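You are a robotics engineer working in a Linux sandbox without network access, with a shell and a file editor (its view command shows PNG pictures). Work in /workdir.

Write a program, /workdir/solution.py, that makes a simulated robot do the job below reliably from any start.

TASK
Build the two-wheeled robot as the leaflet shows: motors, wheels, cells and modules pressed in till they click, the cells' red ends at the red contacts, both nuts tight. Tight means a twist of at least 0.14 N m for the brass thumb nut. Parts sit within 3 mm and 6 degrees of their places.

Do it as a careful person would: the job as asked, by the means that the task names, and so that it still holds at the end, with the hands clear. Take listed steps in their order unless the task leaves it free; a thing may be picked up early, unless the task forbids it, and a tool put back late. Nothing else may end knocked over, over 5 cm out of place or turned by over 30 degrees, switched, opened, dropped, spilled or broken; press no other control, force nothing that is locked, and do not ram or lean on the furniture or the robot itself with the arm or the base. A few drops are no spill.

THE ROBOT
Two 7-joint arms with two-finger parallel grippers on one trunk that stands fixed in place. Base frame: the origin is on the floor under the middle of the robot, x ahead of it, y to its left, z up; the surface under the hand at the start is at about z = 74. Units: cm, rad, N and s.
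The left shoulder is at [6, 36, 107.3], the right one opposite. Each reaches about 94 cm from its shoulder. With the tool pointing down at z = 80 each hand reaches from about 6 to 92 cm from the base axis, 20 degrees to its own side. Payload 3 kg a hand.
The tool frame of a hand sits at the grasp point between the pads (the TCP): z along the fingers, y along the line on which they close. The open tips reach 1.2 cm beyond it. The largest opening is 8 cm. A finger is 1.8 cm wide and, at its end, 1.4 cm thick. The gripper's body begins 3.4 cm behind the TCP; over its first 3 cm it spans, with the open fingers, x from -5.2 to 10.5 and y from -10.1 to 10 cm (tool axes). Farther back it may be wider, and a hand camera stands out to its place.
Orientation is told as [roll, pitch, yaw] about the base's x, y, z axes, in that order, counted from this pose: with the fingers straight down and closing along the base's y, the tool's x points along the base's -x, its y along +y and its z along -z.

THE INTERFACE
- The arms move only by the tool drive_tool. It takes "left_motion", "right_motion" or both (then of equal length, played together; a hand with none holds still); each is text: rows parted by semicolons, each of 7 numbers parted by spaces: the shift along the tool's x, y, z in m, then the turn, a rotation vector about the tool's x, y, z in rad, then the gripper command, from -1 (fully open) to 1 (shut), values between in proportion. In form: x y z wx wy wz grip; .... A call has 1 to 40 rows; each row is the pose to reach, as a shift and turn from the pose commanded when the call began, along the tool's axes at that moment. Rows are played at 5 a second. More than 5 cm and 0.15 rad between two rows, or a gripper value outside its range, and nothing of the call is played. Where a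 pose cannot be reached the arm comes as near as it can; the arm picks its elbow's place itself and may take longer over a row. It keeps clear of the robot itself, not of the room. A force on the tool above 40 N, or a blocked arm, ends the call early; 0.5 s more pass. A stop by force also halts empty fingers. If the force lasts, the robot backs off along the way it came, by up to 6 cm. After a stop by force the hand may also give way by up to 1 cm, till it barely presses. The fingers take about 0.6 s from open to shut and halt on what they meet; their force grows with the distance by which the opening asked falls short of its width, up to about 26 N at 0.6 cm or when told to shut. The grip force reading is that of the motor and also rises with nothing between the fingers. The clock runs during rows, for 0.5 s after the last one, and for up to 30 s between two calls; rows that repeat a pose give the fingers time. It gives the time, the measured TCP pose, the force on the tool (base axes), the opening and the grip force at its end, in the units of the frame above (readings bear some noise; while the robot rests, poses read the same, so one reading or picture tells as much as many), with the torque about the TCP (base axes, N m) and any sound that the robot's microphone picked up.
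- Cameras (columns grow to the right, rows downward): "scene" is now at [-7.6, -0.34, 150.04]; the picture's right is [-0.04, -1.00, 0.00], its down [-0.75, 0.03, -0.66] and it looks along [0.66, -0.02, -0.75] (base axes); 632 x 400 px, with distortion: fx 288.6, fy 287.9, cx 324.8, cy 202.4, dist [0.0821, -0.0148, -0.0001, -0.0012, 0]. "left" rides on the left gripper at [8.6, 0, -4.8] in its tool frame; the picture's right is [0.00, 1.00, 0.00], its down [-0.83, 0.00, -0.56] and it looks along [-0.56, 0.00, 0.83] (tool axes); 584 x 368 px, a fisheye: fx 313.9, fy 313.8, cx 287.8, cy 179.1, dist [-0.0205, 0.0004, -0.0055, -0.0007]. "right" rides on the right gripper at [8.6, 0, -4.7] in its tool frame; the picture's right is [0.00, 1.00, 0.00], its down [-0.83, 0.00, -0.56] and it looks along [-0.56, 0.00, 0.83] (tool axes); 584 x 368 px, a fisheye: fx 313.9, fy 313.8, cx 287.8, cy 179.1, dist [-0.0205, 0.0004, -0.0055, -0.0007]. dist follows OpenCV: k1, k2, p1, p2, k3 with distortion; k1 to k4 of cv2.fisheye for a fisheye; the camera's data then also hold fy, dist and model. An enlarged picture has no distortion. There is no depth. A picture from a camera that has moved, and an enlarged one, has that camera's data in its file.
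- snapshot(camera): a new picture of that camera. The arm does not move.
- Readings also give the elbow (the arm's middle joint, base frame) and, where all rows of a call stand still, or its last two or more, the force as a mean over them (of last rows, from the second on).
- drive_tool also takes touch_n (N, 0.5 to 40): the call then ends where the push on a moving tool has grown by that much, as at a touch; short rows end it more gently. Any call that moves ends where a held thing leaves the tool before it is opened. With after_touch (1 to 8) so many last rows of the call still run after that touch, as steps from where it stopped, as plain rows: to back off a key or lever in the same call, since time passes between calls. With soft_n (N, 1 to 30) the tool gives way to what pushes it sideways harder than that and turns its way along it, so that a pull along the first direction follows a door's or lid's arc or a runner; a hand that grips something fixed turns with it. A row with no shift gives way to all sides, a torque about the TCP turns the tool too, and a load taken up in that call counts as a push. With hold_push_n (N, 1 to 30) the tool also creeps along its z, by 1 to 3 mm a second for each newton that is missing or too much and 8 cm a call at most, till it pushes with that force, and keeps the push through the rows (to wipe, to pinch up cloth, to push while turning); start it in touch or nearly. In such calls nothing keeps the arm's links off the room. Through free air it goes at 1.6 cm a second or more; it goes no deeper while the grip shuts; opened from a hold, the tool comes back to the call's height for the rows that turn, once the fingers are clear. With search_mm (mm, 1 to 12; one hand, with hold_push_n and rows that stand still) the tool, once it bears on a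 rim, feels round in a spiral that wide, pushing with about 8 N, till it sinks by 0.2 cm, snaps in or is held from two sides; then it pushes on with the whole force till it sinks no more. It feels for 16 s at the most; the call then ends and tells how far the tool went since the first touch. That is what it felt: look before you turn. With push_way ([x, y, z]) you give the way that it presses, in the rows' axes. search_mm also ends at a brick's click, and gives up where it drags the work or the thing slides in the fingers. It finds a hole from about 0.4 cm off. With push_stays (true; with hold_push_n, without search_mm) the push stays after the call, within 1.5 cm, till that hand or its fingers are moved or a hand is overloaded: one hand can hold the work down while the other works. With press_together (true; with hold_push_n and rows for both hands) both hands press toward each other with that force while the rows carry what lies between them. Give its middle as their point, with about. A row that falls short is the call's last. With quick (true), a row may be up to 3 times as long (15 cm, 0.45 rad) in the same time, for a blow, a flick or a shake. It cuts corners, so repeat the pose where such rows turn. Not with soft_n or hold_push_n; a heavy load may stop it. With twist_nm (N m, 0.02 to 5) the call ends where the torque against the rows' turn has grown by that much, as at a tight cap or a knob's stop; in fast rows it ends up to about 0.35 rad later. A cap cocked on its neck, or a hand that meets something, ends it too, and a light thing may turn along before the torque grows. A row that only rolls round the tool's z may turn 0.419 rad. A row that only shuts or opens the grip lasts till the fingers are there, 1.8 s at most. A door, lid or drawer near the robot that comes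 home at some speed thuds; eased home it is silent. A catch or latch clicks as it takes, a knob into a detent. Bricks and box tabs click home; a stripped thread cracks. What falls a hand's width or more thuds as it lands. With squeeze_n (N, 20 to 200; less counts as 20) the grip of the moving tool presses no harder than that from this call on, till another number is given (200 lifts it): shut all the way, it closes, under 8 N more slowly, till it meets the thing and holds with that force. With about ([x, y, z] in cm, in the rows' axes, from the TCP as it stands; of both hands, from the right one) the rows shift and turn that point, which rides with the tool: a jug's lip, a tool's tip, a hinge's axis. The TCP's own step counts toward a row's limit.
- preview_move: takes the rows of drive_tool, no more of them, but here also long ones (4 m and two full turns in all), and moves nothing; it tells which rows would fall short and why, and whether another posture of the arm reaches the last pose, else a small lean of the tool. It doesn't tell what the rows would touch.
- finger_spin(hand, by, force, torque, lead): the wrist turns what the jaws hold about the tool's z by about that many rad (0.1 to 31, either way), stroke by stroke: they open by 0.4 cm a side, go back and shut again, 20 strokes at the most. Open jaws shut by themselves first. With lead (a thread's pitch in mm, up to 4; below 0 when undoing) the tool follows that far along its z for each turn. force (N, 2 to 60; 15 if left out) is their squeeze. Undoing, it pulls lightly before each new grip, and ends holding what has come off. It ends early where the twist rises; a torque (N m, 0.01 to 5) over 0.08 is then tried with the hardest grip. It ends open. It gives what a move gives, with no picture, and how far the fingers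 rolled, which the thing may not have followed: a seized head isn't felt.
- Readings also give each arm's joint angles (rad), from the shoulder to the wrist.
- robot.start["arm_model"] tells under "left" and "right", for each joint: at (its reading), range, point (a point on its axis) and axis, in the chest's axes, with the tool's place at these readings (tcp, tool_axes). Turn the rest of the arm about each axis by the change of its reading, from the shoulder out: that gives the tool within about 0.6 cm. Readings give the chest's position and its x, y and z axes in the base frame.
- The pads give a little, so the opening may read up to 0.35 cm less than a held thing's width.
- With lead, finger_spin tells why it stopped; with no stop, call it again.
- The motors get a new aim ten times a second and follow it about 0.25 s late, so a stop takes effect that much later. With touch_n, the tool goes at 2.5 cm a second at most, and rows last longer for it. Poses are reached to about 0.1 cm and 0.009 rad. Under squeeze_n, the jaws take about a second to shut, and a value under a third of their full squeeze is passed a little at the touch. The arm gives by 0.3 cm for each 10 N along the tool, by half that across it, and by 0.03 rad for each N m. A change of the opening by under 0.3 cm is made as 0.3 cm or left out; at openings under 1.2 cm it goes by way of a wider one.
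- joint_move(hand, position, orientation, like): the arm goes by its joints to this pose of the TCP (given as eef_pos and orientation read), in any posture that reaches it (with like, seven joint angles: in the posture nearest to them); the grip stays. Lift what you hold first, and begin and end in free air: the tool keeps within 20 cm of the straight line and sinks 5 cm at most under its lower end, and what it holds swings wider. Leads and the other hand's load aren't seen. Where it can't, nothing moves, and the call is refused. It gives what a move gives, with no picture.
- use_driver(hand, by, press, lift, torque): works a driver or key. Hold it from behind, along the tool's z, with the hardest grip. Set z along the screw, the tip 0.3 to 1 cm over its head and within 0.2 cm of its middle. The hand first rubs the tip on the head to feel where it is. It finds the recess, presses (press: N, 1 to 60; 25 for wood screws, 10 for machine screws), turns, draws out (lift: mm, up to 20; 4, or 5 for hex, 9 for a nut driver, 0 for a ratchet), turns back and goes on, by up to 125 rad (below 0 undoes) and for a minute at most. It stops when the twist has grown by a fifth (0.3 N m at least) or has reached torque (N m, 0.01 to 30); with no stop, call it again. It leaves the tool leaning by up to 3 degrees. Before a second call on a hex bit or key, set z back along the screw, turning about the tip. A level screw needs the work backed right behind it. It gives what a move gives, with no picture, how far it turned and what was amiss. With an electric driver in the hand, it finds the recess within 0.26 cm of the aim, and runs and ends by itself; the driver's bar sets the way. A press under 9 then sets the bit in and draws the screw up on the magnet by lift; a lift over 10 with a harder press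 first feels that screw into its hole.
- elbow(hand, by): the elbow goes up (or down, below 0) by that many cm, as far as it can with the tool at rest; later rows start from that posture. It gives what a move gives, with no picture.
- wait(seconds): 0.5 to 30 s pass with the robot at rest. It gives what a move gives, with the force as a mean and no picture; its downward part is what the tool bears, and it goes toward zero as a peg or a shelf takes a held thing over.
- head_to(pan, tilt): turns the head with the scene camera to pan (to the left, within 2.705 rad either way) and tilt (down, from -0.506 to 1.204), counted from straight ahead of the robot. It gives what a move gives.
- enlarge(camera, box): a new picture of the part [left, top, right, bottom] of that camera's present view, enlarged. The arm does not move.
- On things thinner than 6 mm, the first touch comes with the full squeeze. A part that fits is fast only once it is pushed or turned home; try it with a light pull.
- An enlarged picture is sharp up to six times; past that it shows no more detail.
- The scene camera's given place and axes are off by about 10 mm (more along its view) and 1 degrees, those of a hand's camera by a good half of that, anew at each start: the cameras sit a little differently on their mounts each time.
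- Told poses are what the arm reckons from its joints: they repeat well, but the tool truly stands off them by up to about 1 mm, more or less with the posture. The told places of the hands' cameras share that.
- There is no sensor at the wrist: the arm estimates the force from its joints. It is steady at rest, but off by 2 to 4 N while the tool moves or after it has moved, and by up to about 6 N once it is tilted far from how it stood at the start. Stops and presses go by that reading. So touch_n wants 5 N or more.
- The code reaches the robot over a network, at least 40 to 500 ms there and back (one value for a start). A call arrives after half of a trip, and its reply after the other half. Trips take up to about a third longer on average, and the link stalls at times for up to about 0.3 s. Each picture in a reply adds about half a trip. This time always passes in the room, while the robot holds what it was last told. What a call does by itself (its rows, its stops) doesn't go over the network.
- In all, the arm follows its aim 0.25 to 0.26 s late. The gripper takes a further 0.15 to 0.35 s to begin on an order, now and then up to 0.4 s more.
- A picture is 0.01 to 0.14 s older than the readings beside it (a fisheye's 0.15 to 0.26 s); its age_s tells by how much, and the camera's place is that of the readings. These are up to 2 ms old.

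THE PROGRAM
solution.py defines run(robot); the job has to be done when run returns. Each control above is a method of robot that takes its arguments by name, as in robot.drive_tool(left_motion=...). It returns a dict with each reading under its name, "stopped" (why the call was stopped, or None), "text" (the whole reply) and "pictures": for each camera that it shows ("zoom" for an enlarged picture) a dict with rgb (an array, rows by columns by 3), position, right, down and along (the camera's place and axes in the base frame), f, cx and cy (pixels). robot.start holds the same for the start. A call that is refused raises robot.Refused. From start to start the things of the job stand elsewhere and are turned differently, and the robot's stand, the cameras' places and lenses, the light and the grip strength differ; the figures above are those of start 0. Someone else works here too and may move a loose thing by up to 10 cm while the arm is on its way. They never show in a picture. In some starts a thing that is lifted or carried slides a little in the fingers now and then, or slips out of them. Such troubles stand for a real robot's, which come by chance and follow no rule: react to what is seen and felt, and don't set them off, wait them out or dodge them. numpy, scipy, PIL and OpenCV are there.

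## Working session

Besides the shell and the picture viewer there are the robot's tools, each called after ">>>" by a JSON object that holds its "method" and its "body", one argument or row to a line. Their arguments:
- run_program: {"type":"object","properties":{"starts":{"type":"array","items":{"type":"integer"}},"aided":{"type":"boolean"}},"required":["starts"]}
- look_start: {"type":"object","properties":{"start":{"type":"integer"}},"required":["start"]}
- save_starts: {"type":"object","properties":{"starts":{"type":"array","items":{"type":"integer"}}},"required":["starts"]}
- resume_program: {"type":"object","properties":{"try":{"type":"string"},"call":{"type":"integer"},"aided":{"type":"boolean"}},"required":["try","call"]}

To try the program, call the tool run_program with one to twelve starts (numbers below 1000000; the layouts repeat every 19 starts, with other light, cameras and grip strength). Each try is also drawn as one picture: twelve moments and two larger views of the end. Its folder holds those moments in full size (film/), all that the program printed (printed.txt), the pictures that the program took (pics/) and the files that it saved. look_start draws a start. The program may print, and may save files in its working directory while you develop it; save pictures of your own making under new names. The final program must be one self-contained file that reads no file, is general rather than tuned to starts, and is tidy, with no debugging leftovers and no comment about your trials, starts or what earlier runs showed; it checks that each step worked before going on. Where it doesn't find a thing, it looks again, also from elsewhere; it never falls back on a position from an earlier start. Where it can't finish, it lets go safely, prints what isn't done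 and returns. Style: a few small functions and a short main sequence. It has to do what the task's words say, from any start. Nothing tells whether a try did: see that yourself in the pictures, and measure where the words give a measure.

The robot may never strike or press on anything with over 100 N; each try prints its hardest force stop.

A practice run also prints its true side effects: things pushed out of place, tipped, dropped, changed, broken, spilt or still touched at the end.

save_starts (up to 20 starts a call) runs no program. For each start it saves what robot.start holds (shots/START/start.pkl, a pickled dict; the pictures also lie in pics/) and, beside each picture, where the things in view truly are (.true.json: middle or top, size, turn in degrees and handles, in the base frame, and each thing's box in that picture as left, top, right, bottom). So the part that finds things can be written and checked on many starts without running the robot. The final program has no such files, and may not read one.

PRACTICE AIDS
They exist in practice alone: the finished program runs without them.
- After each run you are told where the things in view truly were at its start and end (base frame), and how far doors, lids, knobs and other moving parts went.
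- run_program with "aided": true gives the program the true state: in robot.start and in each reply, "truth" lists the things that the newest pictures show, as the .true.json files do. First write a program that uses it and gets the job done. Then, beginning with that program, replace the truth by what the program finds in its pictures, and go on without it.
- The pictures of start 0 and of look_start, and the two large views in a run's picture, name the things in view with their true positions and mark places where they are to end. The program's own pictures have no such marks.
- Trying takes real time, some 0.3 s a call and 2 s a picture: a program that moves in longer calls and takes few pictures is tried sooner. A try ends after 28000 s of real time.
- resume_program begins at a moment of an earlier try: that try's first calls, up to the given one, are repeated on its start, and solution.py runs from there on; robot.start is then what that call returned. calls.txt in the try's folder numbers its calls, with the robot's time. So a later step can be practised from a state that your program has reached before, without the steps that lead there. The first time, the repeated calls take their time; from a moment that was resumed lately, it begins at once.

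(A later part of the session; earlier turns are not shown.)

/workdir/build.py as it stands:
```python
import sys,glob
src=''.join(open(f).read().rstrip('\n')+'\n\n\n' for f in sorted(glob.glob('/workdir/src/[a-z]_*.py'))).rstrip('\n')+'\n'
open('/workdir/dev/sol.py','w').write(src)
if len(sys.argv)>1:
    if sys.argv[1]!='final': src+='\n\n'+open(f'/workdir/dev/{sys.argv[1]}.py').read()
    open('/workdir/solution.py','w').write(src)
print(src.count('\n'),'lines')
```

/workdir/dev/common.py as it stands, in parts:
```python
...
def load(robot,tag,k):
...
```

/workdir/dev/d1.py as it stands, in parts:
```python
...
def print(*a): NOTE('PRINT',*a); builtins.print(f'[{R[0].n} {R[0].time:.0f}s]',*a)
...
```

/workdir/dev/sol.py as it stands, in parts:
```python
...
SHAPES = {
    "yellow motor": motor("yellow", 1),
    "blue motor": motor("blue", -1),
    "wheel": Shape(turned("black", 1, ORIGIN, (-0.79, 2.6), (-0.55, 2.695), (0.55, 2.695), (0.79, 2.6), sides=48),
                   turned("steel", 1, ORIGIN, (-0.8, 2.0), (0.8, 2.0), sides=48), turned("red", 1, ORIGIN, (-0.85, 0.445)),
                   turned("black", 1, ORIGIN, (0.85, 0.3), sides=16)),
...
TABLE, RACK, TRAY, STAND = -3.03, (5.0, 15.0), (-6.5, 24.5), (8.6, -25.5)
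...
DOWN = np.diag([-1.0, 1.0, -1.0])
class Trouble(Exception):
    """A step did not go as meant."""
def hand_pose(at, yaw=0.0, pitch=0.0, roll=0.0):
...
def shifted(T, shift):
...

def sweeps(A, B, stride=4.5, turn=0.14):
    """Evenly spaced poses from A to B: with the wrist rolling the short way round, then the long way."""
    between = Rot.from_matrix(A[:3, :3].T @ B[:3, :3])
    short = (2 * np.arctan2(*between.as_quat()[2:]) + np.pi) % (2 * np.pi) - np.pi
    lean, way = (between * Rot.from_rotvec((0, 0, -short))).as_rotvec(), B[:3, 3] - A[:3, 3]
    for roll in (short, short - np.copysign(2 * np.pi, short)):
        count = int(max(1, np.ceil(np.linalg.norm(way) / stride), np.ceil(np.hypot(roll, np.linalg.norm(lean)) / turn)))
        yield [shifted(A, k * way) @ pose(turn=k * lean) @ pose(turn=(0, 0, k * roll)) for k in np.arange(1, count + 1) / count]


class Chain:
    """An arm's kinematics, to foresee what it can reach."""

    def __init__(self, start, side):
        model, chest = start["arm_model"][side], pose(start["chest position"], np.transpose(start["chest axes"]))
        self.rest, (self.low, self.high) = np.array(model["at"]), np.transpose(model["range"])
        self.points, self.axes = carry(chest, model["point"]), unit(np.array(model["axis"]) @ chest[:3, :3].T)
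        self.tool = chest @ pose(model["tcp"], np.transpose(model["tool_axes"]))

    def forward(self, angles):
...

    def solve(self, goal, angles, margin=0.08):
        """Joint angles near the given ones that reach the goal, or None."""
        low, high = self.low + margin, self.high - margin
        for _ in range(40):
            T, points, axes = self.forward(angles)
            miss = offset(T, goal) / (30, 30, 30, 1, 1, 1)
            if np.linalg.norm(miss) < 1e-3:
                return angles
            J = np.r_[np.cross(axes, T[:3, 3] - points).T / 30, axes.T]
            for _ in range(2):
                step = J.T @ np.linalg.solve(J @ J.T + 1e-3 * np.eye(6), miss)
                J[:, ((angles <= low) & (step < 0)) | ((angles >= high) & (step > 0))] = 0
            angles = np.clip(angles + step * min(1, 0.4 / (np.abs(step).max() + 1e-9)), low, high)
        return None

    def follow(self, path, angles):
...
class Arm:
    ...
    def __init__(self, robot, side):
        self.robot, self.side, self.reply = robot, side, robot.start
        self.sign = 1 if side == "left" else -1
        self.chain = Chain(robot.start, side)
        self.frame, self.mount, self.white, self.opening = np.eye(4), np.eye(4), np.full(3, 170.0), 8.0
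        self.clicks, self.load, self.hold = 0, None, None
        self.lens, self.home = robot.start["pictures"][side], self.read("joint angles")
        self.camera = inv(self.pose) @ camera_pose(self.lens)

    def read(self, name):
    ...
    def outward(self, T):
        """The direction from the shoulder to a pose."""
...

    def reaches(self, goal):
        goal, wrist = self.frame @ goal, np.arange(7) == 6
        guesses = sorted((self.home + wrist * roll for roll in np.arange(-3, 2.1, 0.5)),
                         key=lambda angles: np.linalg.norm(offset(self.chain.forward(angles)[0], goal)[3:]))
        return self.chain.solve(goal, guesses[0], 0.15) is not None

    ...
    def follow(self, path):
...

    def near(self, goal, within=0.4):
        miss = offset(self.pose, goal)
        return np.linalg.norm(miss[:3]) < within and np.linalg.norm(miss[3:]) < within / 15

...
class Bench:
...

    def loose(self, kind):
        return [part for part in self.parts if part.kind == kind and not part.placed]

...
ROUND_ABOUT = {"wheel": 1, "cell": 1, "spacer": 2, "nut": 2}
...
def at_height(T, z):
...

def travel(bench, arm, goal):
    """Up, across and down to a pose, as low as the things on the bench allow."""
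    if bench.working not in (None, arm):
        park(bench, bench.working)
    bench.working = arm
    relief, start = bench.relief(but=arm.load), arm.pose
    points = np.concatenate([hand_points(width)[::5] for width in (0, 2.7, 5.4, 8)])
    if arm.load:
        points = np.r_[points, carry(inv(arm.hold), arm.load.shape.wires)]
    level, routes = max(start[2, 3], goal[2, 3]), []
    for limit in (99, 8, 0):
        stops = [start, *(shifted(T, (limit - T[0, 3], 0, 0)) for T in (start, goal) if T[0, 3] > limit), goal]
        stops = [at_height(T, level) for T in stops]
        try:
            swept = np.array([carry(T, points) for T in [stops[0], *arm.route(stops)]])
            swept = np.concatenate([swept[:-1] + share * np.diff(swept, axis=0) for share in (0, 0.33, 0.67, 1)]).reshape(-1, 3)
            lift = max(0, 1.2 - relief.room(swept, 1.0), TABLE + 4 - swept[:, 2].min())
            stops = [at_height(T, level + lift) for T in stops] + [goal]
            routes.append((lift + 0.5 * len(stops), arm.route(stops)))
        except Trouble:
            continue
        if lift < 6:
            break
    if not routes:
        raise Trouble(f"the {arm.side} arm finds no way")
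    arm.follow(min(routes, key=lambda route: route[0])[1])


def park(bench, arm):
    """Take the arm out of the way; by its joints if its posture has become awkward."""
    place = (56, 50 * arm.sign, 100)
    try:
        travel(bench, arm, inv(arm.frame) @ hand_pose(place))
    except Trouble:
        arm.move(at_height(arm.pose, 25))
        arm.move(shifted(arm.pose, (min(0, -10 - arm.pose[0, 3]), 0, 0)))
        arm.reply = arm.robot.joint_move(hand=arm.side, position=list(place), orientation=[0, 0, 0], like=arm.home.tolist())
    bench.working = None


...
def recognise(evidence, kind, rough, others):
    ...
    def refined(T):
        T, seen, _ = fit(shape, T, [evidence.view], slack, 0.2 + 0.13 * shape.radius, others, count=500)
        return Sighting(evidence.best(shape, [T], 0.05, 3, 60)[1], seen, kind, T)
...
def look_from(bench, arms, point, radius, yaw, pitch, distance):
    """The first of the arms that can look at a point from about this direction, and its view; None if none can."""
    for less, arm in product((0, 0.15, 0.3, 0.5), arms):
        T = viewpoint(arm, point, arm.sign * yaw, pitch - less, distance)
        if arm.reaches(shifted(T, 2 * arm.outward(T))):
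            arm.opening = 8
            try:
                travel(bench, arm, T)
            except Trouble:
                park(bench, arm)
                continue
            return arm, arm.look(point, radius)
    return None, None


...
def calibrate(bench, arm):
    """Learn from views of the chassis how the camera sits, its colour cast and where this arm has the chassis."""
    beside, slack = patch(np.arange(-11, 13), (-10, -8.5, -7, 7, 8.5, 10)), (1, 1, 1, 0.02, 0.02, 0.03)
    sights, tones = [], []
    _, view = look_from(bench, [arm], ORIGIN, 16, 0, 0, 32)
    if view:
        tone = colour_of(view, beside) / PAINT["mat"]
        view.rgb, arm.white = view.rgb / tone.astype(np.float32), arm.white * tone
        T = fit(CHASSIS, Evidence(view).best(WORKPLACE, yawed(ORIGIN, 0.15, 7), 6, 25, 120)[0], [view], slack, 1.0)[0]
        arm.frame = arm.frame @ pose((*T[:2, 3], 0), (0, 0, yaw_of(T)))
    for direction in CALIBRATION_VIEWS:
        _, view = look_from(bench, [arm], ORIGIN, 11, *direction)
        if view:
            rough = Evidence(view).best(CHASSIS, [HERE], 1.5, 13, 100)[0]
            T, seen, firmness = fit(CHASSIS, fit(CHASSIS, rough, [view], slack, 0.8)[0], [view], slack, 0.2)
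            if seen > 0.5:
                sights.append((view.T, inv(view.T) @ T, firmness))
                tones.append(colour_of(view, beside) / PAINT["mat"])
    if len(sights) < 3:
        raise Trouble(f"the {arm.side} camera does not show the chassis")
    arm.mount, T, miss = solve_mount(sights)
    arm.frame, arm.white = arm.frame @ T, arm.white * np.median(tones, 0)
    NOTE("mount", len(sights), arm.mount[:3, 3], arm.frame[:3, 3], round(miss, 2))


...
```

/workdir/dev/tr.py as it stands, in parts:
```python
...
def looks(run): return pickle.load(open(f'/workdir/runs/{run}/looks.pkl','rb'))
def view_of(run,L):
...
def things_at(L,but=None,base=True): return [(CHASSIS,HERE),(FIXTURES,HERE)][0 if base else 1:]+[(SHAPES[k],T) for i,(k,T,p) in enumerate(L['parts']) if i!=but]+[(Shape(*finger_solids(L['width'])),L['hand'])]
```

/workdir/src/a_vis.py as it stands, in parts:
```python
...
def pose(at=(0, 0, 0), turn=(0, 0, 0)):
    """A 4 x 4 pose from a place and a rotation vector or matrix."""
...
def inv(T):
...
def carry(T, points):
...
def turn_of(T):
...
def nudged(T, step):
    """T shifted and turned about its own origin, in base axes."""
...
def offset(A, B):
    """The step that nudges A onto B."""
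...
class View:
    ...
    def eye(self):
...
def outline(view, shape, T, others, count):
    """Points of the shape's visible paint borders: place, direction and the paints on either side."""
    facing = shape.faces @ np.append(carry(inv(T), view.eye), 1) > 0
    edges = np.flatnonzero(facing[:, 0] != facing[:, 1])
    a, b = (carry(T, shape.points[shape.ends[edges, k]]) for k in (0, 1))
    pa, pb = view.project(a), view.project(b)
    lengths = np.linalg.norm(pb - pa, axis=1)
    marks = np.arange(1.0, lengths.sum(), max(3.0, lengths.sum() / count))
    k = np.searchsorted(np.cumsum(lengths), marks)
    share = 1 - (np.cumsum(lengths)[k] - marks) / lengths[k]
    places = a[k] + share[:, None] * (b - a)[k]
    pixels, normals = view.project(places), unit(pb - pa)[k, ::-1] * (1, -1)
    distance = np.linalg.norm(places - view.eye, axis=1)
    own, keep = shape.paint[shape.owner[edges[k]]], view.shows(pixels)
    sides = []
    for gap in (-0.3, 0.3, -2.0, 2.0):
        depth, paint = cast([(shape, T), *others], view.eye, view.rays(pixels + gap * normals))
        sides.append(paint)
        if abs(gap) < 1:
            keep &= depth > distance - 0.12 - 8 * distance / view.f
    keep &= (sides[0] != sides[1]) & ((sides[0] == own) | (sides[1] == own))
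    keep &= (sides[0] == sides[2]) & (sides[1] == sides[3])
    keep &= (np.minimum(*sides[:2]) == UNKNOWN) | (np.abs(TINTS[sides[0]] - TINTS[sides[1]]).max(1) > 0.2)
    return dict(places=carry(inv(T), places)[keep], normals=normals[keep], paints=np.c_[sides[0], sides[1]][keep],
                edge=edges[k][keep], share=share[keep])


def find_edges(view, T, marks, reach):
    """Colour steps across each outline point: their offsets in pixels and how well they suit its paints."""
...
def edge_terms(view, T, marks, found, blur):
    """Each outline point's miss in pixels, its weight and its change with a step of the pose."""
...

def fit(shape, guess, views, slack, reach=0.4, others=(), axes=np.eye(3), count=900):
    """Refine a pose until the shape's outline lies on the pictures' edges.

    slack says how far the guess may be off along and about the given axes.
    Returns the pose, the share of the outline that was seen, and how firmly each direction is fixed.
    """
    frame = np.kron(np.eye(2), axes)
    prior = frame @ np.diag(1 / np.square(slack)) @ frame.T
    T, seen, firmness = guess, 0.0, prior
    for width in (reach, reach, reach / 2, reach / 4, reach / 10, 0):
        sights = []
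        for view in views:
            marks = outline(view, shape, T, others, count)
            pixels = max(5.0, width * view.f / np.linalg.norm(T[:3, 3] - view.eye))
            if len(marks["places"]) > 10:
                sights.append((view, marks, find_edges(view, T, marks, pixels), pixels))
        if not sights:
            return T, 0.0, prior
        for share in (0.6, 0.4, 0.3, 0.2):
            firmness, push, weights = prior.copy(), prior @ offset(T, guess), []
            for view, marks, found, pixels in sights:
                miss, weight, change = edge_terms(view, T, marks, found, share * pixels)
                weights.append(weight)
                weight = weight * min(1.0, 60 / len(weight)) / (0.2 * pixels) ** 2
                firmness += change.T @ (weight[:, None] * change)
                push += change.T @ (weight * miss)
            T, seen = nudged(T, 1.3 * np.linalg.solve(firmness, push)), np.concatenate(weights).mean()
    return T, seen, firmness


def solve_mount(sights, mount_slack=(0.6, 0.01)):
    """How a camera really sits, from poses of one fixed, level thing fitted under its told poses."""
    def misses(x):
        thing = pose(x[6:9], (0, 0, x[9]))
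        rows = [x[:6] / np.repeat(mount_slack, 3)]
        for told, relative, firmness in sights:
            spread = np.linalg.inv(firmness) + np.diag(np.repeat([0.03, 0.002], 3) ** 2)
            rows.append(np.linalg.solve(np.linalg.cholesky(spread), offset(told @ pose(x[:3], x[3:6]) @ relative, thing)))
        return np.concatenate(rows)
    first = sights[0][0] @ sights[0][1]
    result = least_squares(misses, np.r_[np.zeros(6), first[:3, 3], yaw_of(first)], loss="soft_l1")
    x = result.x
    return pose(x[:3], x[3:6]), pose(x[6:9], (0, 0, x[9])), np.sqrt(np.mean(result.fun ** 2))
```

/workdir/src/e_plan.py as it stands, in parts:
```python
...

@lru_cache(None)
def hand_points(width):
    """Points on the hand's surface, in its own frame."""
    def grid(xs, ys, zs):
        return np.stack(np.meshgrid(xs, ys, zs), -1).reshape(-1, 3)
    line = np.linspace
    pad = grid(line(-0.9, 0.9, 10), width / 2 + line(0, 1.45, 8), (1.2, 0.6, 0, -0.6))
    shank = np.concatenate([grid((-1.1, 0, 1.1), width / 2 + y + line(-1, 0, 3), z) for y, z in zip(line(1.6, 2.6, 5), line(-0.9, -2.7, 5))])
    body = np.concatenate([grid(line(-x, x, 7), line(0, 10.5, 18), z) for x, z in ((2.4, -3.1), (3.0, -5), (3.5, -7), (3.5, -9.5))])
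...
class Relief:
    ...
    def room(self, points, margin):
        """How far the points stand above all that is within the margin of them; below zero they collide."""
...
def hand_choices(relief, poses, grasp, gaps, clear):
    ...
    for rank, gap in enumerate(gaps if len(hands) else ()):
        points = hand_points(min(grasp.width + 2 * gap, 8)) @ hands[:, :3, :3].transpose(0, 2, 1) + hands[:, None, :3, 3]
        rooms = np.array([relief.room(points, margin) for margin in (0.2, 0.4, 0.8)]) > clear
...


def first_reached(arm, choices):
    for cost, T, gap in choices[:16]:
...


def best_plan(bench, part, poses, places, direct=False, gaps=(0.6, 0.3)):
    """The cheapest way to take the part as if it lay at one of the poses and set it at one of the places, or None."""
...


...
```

```bash
cd /workdir; cp -r src src_v2; python - <<'EOF'
import re
def sub(f,a,b,n=1):
    s=open(f'src/{f}.py').read(); assert s.count(a)>=1,(f,a); open(f'src/{f}.py','w').write(s.replace(a,b))
sub('a_vis','''    marks = np.arange(1.0, lengths.sum(), max(3.0, lengths.sum() / count))
''','''    spacing = max(3.0, lengths.sum() / count)
    marks = np.arange(1.0, lengths.sum(), spacing)
''')
sub('a_vis','''    return dict(places=carry(inv(T), places)[keep], normals=normals[keep], paints=np.c_[sides[0], sides[1]][keep],
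                edge=edges[k][keep], share=share[keep])''','''    return dict(places=carry(inv(T), places)[keep], normals=normals[keep], paints=np.c_[sides[0], sides[1]][keep], spacing=spacing)''')
s=open('src/a_vis.py').read()
a=s.index('def fit('); b=s.index('def solve_mount')
s=s[:a]+'''Fit = namedtuple("Fit", "pose seen support firmness")


def fit(shape, guess, views, slack, reach=0.4, others=(), axes=np.eye(3), count=900):
    """Refine a pose until the shape's outline lies on the pictures' edges.

    slack says how far the guess may be off along and about the given axes. Besides the pose, the result tells
    what share of the outline was seen, how many pixels long that is, and how firmly each direction is fixed.
    """
    frame = np.kron(np.eye(2), axes)
    prior, T = frame @ np.diag(1 / np.square(slack)) @ frame.T, guess
    for width in (reach, reach, reach / 2, reach / 4, reach / 10, 0):
        sights = []
        for view in views:
            marks = outline(view, shape, T, others, count)
            pixels = max(5.0, width * view.f / np.linalg.norm(T[:3, 3] - view.eye))
            if len(marks["places"]) > 10:
                sights.append((view, marks, find_edges(view, T, marks, pixels), pixels))
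        if not sights:
            return Fit(T, 0.0, 0.0, prior)
        for share in (0.6, 0.4, 0.3, 0.2):
            firmness, push, weights, support = prior.copy(), prior @ offset(T, guess), [], 0.0
            for view, marks, found, pixels in sights:
                miss, weight, change = edge_terms(view, T, marks, found, share * pixels)
                weights.append(weight)
                support += weight.sum() * marks["spacing"]
                weight = weight * min(1.0, 60 / len(weight)) / (0.2 * pixels) ** 2
                firmness += change.T @ (weight[:, None] * change)
                push += change.T @ (weight * miss)
            T = nudged(T, 1.3 * np.linalg.solve(firmness, push))
    return Fit(T, np.concatenate(weights).mean(), support, firmness)


'''+s[b:]
open('src/a_vis.py','w').write(s)
sub('g_find','T, seen, _ = fit(','T, seen, *_ = fit(')
sub('h_survey','T, seen, firmness = fit(','T, seen, _, firmness = fit(')
EOF
python build.py; cat > dev/t2.py <<'EOF'
from tr import *
FIRM, LOOSE = (0.05, 0.05, 0.04, 0.002, 0.002, 0.003), (0.3, 0.1, 0.3, 0.02, 0.1, 0.02)
for run in sys.argv[1:]:
    D=looks(run); n=0
    for L in D['looks']:
        if L['by']!='measure' or not L['load']: continue
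        kind,hold=L['load']; 
        if kind=='spacer':
            n+=1
            if n>4: continue
        v=view_of(run,L); T=L['hand']@inv(hold); F=[f for f in D['fits'] if f['call']==L['call']]
        cand=[i for i,(k,P,p) in enumerate(L['parts']) if k==kind and not p]
        others=things_at(L,cand[0]); sh=SHAPES[kind]; ax=L['hand'][:3,:3]
        t=time.time(); firm=fit(sh,T,[v],FIRM,0.2,others,ax); res=[]
        for dz,tilt in product((0,0.7,1.4),(0,-0.3,0.3)):
            g=shifted(L['hand']@pose(turn=(0,tilt,0))@inv(hold),(0,0,-dz)); f=fit(sh,g,[v],LOOSE,0.5,others,ax,count=500); res.append(f)
        far=[f for f in res if np.linalg.norm(f.pose[:3,3]-firm.pose[:3,3])>0.2 or abs(turn_of(inv(f.pose)@firm.pose))[[0,1,2] if kind not in ROUND_ABOUT else [i for i in range(3) if i!=ROUND_ABOUT[kind]]].max()>0.08]
        print(run[4:],L['call'],kind,f'firm {firm.seen:.2f} {firm.support:.0f} loose0 {res[0].support/max(firm.support,1):.2f} far {max([f.support for f in far]+[0])/max(firm.support,1):.2f} t {time.time()-t:.1f}')
EOF
cd dev; python t2.py 016_start1 016_start2 016_start7 016_start9
```

```text
1429 lines
start1 65 yellow motor firm 0.49 406 loose0 1.06 far 0.58 t 2.4
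start1 68 yellow motor firm 0.53 457 loose0 1.02 far 0.48 t 2.4
start1 91 blue motor firm 0.54 527 loose0 1.00 far 0.70 t 2.2
start1 96 blue motor firm 0.54 528 loose0 1.01 far 0.78 t 2.3
start1 117 wheel firm 0.76 905 loose0 0.99 far 0.46 t 2.6
start1 146 wheel firm 0.69 514 loose0 1.09 far 0.64 t 2.6
start1 167 cell firm 0.59 540 loose0 1.01 far 0.19 t 2.4
start1 196 cell firm 0.65 726 loose0 1.01 far 0.74 t 1.9
start1 209 cell firm 0.58 606 loose0 0.98 far 0.20 t 2.9
start1 238 spacer firm 0.49 280 loose0 1.05 far 0.57 t 2.4
start1 261 spacer firm 0.50 284 loose0 0.96 far 0.69 t 2.0
start1 282 deck firm 0.59 1620 loose0 1.00 far 0.53 t 3.4
start1 287 deck firm 0.59 1630 loose0 1.02 far 0.54 t 2.9
start1 308 nut firm 0.67 291 loose0 1.00 far 0.20 t 3.9
start1 360 nut firm 0.62 303 loose0 1.02 far 0.25 t 1.8
start1 389 screen firm 0.66 683 loose0 1.01 far 0.63 t 1.9
start1 410 screen firm 0.57 548 loose0 1.02 far 0.47 t 3.0
start1 430 driver firm 0.60 470 loose0 1.01 far 0.81 t 3.2
start1 451 buzzer firm 0.75 275 loose0 1.02 far 0.72 t 1.3
start1 471 buzzer firm 0.61 170 loose0 1.02 far 0.27 t 2.3
start1 490 sensor firm 0.71 842 loose0 1.02 far 0.71 t 1.9
start1 508 sensor firm 0.56 627 loose0 1.12 far 0.66 t 1.9
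start1 526 sensor firm 0.52 641 loose0 1.08 far 0.76 t 2.4
start1 546 sensor firm 0.39 440 loose0 1.01 far 1.00 t 3.4
start1 564 controller firm 0.59 950 loose0 1.01 far 0.50 t 3.9
start2 64 yellow motor firm 0.55 537 loose0 1.05 far 0.63 t 2.7
start2 88 blue motor firm 0.53 465 loose0 1.06 far 0.76 t 2.2
start2 111 wheel firm 0.69 823 loose0 1.01 far 0.45 t 2.4
start2 135 wheel firm 0.72 927 loose0 1.01 far 0.35 t 2.5
start2 137 wheel firm 0.72 908 loose0 1.02 far 0.40 t 3.1
start2 156 cell firm 0.03 18 loose0 1.13 far 1.35 t 2.2
start2 173 cell firm 0.72 516 loose0 0.64 far 0.37 t 2.2
start2 192 cell firm 0.52 502 loose0 1.00 far 0.17 t 2.9
start2 224 cell firm 0.57 543 loose0 1.02 far 0.52 t 2.3
start2 229 cell firm 0.59 559 loose0 0.98 far 0.23 t 2.5
start2 258 spacer firm 0.40 202 loose0 1.05 far 0.67 t 2.4
start2 348 spacer firm 0.50 249 loose0 1.05 far 0.59 t 2.1
start2 358 spacer firm 0.53 252 loose0 1.00 far 0.84 t 1.7
start2 426 spacer firm 0.51 274 loose0 1.03 far 0.60 t 1.8
start7 64 yellow motor firm 0.51 552 loose0 0.97 far 0.71 t 2.2
start7 83 blue motor firm 0.63 726 loose0 1.01 far 0.75 t 1.8
start7 99 blue motor firm 0.59 591 loose0 1.02 far 0.80 t 2.3
start7 124 wheel firm 0.77 956 loose0 0.99 far 0.34 t 2.8
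start7 146 wheel firm 0.67 839 loose0 1.01 far 0.47 t 2.2
start7 164 wheel firm 0.67 478 loose0 0.99 far 0.53 t 2.6
start7 189 cell firm 0.56 528 loose0 1.03 far 0.20 t 2.3
start7 225 cell firm 0.58 586 loose0 1.01 far 0.33 t 2.2
start7 254 spacer firm 0.40 215 loose0 1.03 far 0.71 t 2.1
start7 272 spacer firm 0.57 314 loose0 0.66 far 0.66 t 2.0
start7 277 spacer firm 0.65 213 loose0 0.69 far 1.68 t 1.7
start7 287 spacer firm 0.64 172 loose0 1.07 far 1.78 t 2.0
start9 75 yellow motor firm 0.52 532 loose0 1.02 far 0.58 t 2.6
start9 92 blue motor firm 0.65 749 loose0 1.03 far 1.03 t 2.1
start9 112 blue motor firm 0.55 537 loose0 1.02 far 0.52 t 2.6
start9 132 wheel firm 0.71 837 loose0 0.98 far 0.28 t 3.0
start9 150 wheel firm 0.67 723 loose0 1.02 far 0.17 t 2.7
start9 165 wheel firm 0.06 72 loose0 2.44 far 8.94 t 2.7
start9 180 wheel firm 0.73 894 loose0 1.05 far 0.10 t 3.2
start9 203 cell firm 0.17 160 loose0 2.57 far 2.68 t 2.5
start9 208 cell firm 0.57 506 loose0 0.89 far 0.28 t 2.3
start9 238 cell firm 0.63 649 loose0 1.01 far 0.75 t 1.8
start9 257 cell firm 0.53 499 loose0 0.98 far 0.31 t 2.4
start9 291 spacer firm 0.41 223 loose0 0.99 far 0.63 t 2.2
start9 296 spacer firm 0.40 204 loose0 1.06 far 0.78 t 2.2
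start9 390 spacer firm 0.39 208 loose0 1.12 far 1.09 t 2.0
start9 401 spacer firm 0.37 204 loose0 1.15 far 1.04 t 1.5
```

```bash
cd /workdir; grep -h "left the tool" runs/*/log.txt runs/*/printed.txt 2>/dev/null | cut -c1-200 | head; sed -n '/\[189 387s\] STEP/,/STEP 6/p' runs/016_start9/log.txt | cut -c1-220; cat dev/t_plan.py dev/t_find.py
```

```text
[154 279s]       {} pos [48.85, 7.95, 84.44] F [0.2, 1.8, 0.8] w 1.63 | stopped in row 10 (left hand): the held thing left the tool; the commanded pose is now the measured one | 
[651 1322s]       {} pos [78.28, 3.96, 85.33] F [-0.1, 1.0, 2.2] w 0.0 | stopped in row 7 (left hand): the held thing left the tool; the commanded pose is now the measured one | 
[58 146s]       {} pos [47.73, -8.89, 80.23] F [1.0, -1.5, -0.5] w 0.0 | stopped in row 9 (left hand): the held thing left the tool; the commanded pose is now the measured one | 
[189 387s] STEP 4 cell at call 189
[189 387s] plan cell [-26.7   13.08  -2.14] right cost 1.0 direct w 6.5 gap 0.6 leans 0 0
[193 403s]   sight cell [-0.07 -0.11 -0.02 -0.02 -0.    0.19] 0.77
[203 422s]      fit cell [-0.05 -0.03  0.01  0.01  0.   -0.01] 0.17
[203 422s]      fit cell [-0.13 -0.04 -0.21  0.45  3.37  0.36] 0.48
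[203 422s]      fit chassis [ 0.07 -0.04  0.01  0.01 -0.03 -0.  ] 0.32
[208 428s]      fit cell [-0.03 -0.03 -0.   -0.   -0.    0.01] 0.57
[208 428s]      fit cell [ 0.   -0.03 -0.03  0.12 12.15  0.25] 0.52
[208 428s]      fit chassis [ 0.07 -0.08  0.01 -0.06  0.02  0.09] 0.35
[213 436s]       {'touch_n': 8} pos [74.71, -5.99, 80.28] F [0.4, -0.2, 2.2] w 6.38 |  | 
[221 447s]       {'touch_n': 8} pos [74.59, -6.0, 80.58] F [0.3, -0.8, 0.6] w 0.0 | touch6 | 
[222 451s]       {'touch_n': 22} pos [74.28, -6.05, 80.1] F [0.4, -0.8, 0.8] w 0.0 | touch14 | heard: snap
[225 455s]      fit cell [ 0.02 -0.04 -0.01  0.02  0.   -0.03] 0.55
[225 455s]      fit cell [ 0.01 -0.04 -0.01  0.32  8.    0.21] 0.57
[225 455s]      fit chassis [ 0.01 -0.04 -0.02 -0.01 -0.06 -0.06] 0.51
[225 455s] check cell [ 0.01  0.   -0.    0.03  0.06  0.03] 0.55 clicks 1
[225 455s] STEP 5 cell at call 225
[225 455s] plan cell [-4.03 24.6  -1.84] left cost 4.5 relay w 1.82 gap 0.6 leans 0 0
[228 468s]   sight cell [ 0.   -0.06  0.    0.26 -0.   -0.15] 0.63
[238 484s]      fit cell [ 0.2   0.08 -0.   -0.    0.16  0.18] 0.63
[238 484s]      fit cell [ 0.21  0.08 -0.01  0.05  0.25  0.24] 0.63
[240 488s]       {'touch_n': 6} pos [48.29, -0.07, 75.53] F [1.4, -1.3, 1.2] w 1.74 |  | 
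[242 491s] plan cell [-23.     6.    -2.12] right cost 0.7 direct w 6.5 gap 0.6 leans 0 0
[245 502s]   sight cell [-0.02 -0.1  -0.06  0.    0.01  0.19] 0.75
[257 521s]      fit cell [ 0.   -0.03  0.01  0.05 -0.   -0.06] 0.53
[257 521s]      fit cell [ 0.03 -0.04 -0.02 -0.59 -0.52 -0.2 ] 0.53
[257 521s]      fit chassis [ 0.03 -0.05 -0.    0.01  0.04 -0.03] 0.53
[262 528s]       {'touch_n': 8} pos [77.69, -6.0, 80.0] F [-1.1, -0.2, 2.7] w 6.41 |  | 
[270 540s]       {'touch_n': 8} pos [77.79, -6.07, 80.63] F [1.4, 0.6, 0.9] w 0.0 | touch6 | 
[271 543s]       {'touch_n': 22} pos [77.4, -6.06, 80.09] F [3.2, 2.1, 20.9] w 0.0 |  | heard: snap
[274 547s]      fit cell [-0.01 -0.01  0.   -0.   -0.    0.02] 0.71
[274 547s]      fit cell [-0.01 -0.01  0.01  0.26  4.    0.28] 0.57
[274 547s]      fit chassis [-0.01 -0.01 -0.01  0.   -0.07 -0.01] 0.55
[274 547s] check cell [ 0.    0.    0.01 -0.    0.07  0.03] 0.71 clicks 1
[274 547s] STEP 6 spacer at call 274
from tr import *
for s in map(int,sys.argv[1:]):
    b=bench_of(s); out=[]; t0=time.time()
    for kind,goal in STEPS:
        for k in range(3):
            try: p=plan_for(b,kind,goal)
            except Trouble: q=b.loose(kind)[0]; out.append(kind+f':NONE{q.pose[:2,3].round()}'); q.pose=goal; q.placed=True; break
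            b.working=p.arm; put=p.put@p.grasp.pose; le=lambda T:int(round(np.degrees(np.arccos(-T[2,2].clip(-1,1)))))
            if p.cost>2.5 or le(p.pick)+le(put): out.append(f"{kind[:6]}{'' if p.direct else '~'}:{p.arm.side[0].upper()}{p.cost:.1f}"+(f"({le(p.pick)},{le(put)})" if le(p.pick)+le(put) else ''))
            p.part.pose=goal if p.direct else p.put
            if p.direct: p.part.placed=True; break
    print(s,f'{time.time()-t0:.0f}s',' '.join(out),flush=True)
from sv import *
import sol
CUR=[]
def LOG(f,whole): CUR.append((f,whole))
sol.LOG=LOG
def test(run,s,show=False):
    c=capture(run,s); C=centre(s%19); parts=[truth_pose(t,C) for t in things(s%19)]; got=set(); ims=[]; t0=time.time()
    A=dict(zip(('left','right'),c['arms'])); d=[d for d in c['views'] if d['tag']=='first'][0]; v=view_from(d); v.T=inv(A[d['side']]['frame'])@d['frame']@v.T@A[d['side']]['mount']; v.rgb*=(d['white']/A[d['side']]['white']).astype('float32'); LT=leaflet_in(v)
    R=[(k,resting(k,(-1,0,0) if k=='sensor' else (0,0,-1))) for k in SHAPES]
    for i,d in enumerate(d for d in c['views'] if d['tag']=='tile'):
        v=view_from(d); F=(Shape(*finger_solids(d['width'])),d['hand']); known=[(CHASSIS,HERE),(FIXTURES,HERE)]
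        E=Evidence(v,known); E.leave_out(F,(NEIGHBOURS,HERE),(EASEL,LT)); CUR.clear()
        if show: ims.append(cv2.resize(np.where(E.open[...,None],(np.clip(E.maps[:-2].max(0),0,3)*80).astype('uint8')[...,None],np.uint8((90,0,0))),(584,584)))
        list(sightings(E,R,known+[F]))
        for f,whole in CUR:
            m=carry(f.pose,SHAPES[f.kind].middle); ds=[np.linalg.norm(carry(T,SHAPES[k].middle)-m) for k,T in parts]; j=int(np.argmin(ds)); k,T=parts[j]
            ang=np.degrees(np.linalg.norm(offset(T,f.pose)[3:])) if k not in ROUND_ABOUT else np.degrees(np.arccos(np.clip(T[:3,ROUND_ABOUT[k]]@f.pose[:3,ROUND_ABOUT[k]],-1,1)))
            ok=k==f.kind and ds[j]<0.7; acc=f.seen>0.4 and whole>0.85
            if ok and acc: got.add(j)
            ALL.append((ok,f.kind,f.seen,f.score/SHAPES[f.kind].radius**2,whole))
            if (not ok and f.seen>0.28) or (ok and whole>0.85 and (f.seen<0.5 or ang>8 or ds[j]>0.35)): print(f'  {s} v{i}','ok ' if ok else 'BAD','ACC' if acc else '   ',f.kind,m.round(1),f'seen {f.seen:.2f} q {f.score/SHAPES[f.kind].radius**2:.2f} whole {whole:.2f} near {k} {ds[j]:.2f} ang {ang:.0f}')
    print(s,'missed',[(k,T[:2,3].round()) for j,(k,T) in enumerate(parts) if j not in got],f'{time.time()-t0:.0f}s',flush=True)
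    if show: mont(ims,'/workdir/v/a.png',4,0.6)
ALL=[]
if __name__=='__main__':
    for a in sys.argv[1:]: test(*map(int,a.split(':')),show=len(sys.argv)==2)
    for k in SHAPES:
        a=np.array([x[2:4] for x in ALL if x[0] and x[1]==k and x[4]>0.85])
        if len(a): print(k,len(a),'seen',a[:,0].min().round(2),np.median(a[:,0]).round(2),'q',a[:,1].min().round(2),np.median(a[:,1]).round(2))
```

```bash
cd /workdir; python - <<'EOF'
def sub(f,a,b):
    s=open(f'src/{f}.py').read(); assert s.count(a)==1,(f,a,s.count(a)); open(f'src/{f}.py','w').write(s.replace(a,b))
def between(f,a,b,new):
    s=open(f'src/{f}.py').read(); i=s.index(a); j=s.index(b,i) if b else len(s); open(f'src/{f}.py','w').write(s[:i]+new+s[j:])
between('c_arm','def sweeps','class Chain','''def angles_of(T):
    """The yaw, pitch and roll of a hand pose."""
    return Rot.from_matrix(T[:3, :3] @ DOWN).as_euler("xyz")[::-1]


def sweeps(A, B, stride):
    """Evenly spaced hand poses from A to B: turning the short way round, then the long way."""
    start, way = angles_of(A), B[:3, 3] - A[:3, 3]
    short = (angles_of(B) - start + np.pi) % (2 * np.pi) - np.pi
    for turn in (short, short - (np.copysign(2 * np.pi, short[0]), 0, 0)):
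        count = int(np.ceil(max(0.1, np.linalg.norm(way) / stride, np.hypot(abs(turn[0]) + abs(turn[2]), turn[1]) / 0.14)))
        yield [hand_pose(A[:3, 3] + share * way, *(start + share * turn)) for share in np.arange(1, count + 1) / count]


''')
between('c_arm','    def reaches','    def near','''    def strain(self, goal):
        """How near to their limits the joints come at a pose: zero if well clear, infinite if it is out of reach."""
        goal, wrist = self.frame @ goal, np.arange(7) == 6
        guess = min((self.home + wrist * roll for roll in np.arange(-3, 2.1, 0.5)),
                    key=lambda angles: np.linalg.norm(offset(self.chain.forward(angles)[0], goal)[3:]))
        angles = self.chain.solve(goal, guess, 0.15)
        if angles is None:
            return np.inf
        return 4 * np.maximum(0.55 - np.minimum(angles - self.chain.low, self.chain.high - angles), 0).sum()

    def route(self, stops):
        """For each stop, the poses by which the joints can get there from the one before; None if they cannot."""
        legs, angles = [[self.pose]], self.read("joint angles")
        for stop in stops:
            for leg in sweeps(legs[-1][-1], stop, 2.5 if self.load else 4.5):
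                end = self.chain.follow([self.frame @ T for T in leg], angles)
                if end is not None:
                    break
            else:
                return None
            legs, angles = legs + [leg], end
        return legs[1:]

    def drive(self, path, **options):
        """Play poses as rows, counted from where the tool reads. False if a call was stopped."""
        while path:
            here = inv(self.pose)
            count = min(len(path), 40 if all(np.linalg.norm(turn_of(here @ T)) < 2.8 for T in path[:40]) else 18)
            rows = [(*(here @ T)[:3, 3] / 100, *turn_of(here @ T), 1 - self.opening / 4) for T in path[:count]]
            text = ";".join(" ".join(f"{value:.6f}" for value in row) for row in rows)
            self.reply = self.robot.drive_tool(**{f"{self.side}_motion": text}, **options)
            self.clicked |= any(sound in str(self.reply.get("heard")) for sound in ("snap", "click"))
            if self.load and "left the tool" in str(self.reply["stopped"]):
                self.lose_load()
                raise Trouble("it slipped out of the fingers")
            if self.reply["stopped"] or (path[count:] and not self.near(path[count - 1])):
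                return False
            path = path[count:]
        return True

    def lose_load(self):
        self.load.pose = self.pose @ inv(self.hold)
        self.load = None

''')
sub('c_arm','self.clicks, self.load, self.hold = 0, None, None','self.clicked, self.load, self.hold = False, None, None')
sub('c_arm','''    def solve(self, goal, angles, margin=0.08):''','''    def solve(self, goal, angles, margin=0.04):''')
sub('d_bench','''    def loose(self''','''    def clicked(self):
        return any(arm.clicked for arm in self.arms)

    def loose(self''')
between('f_move','def travel','def park','''def lack_of_room(arm, relief, path):
    """How much higher a path has to lie for the hand and its load to pass well over everything."""
    points = np.concatenate([hand_points(width)[::5] for width in (0, 2.7, 5.4, 8)])
    if arm.load:
        points = np.r_[points, carry(pose((0, 0, 1)) @ inv(arm.hold), arm.load.shape.wires)]
    swept = np.array([carry(T, points) for T in path])
    swept = np.concatenate([swept[:-1] + share * np.diff(swept, axis=0) for share in (0, 0.33, 0.67, 1)]).reshape(-1, 3)
    return max(1.2 - relief.room(swept, 1.0), TABLE + 4 - swept[:, 2].min())


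def lowest_route(arm, relief, stops):
    """The level at which the hand can pass over the stops, and the legs up to it, across and down to the last stop."""
    level = max(stop[2, 3] for stop in stops)
    for _ in range(4):
        legs = arm.route([at_height(stop, level) for stop in stops] + stops[-1:])
        lack = legs and lack_of_room(arm, relief, sum(legs[1:-1], legs[0][-1:]))
        if legs is None or lack <= 0:
            return legs and (level, legs)
        level += lack + 0.05
    return None


def travel(bench, arm, goal):
    """Up, across and down to a pose, as low as the things on the bench allow; round the leaflets if that is better."""
    if bench.working not in (None, arm):
        park(bench, bench.working)
    bench.working = arm
    relief, start, routes = bench.relief(but=arm.load), arm.pose, []
    for limit in (99, 8, 0):
        drawn_back = [shifted(T, (limit - T[0, 3], 0, 0)) for T in (start, goal) if T[0, 3] > limit]
        routes += filter(None, [lowest_route(arm, relief, [start, *drawn_back, goal])])
        if routes and routes[-1][0] < max(start[2, 3], goal[2, 3]) + 6:
            break
    if not routes:
        raise Trouble(f"the {arm.side} arm finds no way")
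    legs = min(routes, key=lambda route: route[0] + 0.5 * len(route[1]))[1]
    if not arm.drive([T for leg in legs for T in leg + leg[1:][-1:]] + [goal]) or not arm.near(goal, 0.8):
        raise Trouble(f"the {arm.side} arm was held up")


''')
between('e_plan','@lru_cache(None)\ndef hand_points','    shank = ','''@lru_cache(None)
def hand_points(width, gap=0.0):
    """Points on the hand's surface, in its own frame, with the pads' way as they close from a gap beyond this width."""
    def grid(xs, ys, zs):
        return np.stack(np.meshgrid(xs, ys, zs), -1).reshape(-1, 3)
    line, inner, width = np.linspace, width / 2, min(width + 2 * gap, 8)
    pad = grid(line(-0.9, 0.9, 10), line(inner, width / 2 + 1.45, 9), (1.2, 0.6, 0, -0.6))
''')
sub('e_plan','hand_points(min(grasp.width + 2 * gap, 8))','hand_points(grasp.width + 0.4, gap - 0.2)')
between('e_plan','def first_reached','def best_plan','''def best_reached(arm, choices):
    """The cheapest of the sorted choices for this arm, counting the strain on its joints; None if it reaches none."""
    best = (np.inf,)
    for cost, T, gap in choices[:16]:
        if cost + 0.2 < best[0]:
            cost += arm.strain(shifted(T, 1.5 * arm.outward(T) + (0, 0, 3)))
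            best = (cost, T, gap) if cost < best[0] else best
    return best if best[1:] else None


''')
s=open('src/e_plan.py').read().replace('first_reached','best_reached'); open('src/e_plan.py','w').write(s)
sub('h_survey','arm.reaches(shifted(T, 2 * arm.outward(T)))','arm.strain(shifted(T, 2 * arm.outward(T))) < np.inf')
EOF
python build.py; cd dev; timeout 560 python t_plan.py 1 2 7 9
```

```text
1457 lines
1 23s wheel:R1.3(10,10) cell~:L4.5 screen~:L4.0 buzzer:R3.4 sensor~:L14.0 sensor~:R11.5(30,60)
2 47s wheel:R1.3(10,10) spacer:L1.6(10,10) nut~:L5.4(10,10) nut~:L5.9(20,20) buzzer~:R6.3(10,10) sensor~:R15.8 sensor~:L11.4(30,60)
7 27s blue m~:R10.0(10,10) wheel:R1.3(10,10) cell~:L4.1 spacer:L1.6(10,10) nut~:L4.3(10,10) buzzer~:R4.0 sensor~:R13.1 sensor~:L11.4(30,60)
9 29s yellow~:L6.0 blue m~:R5.9 wheel:R1.3(10,10) cell~:L4.5 nut~:L8.0(30,30) buzzer~:R5.8(10,10) sensor~:R13.5(30,60)
```

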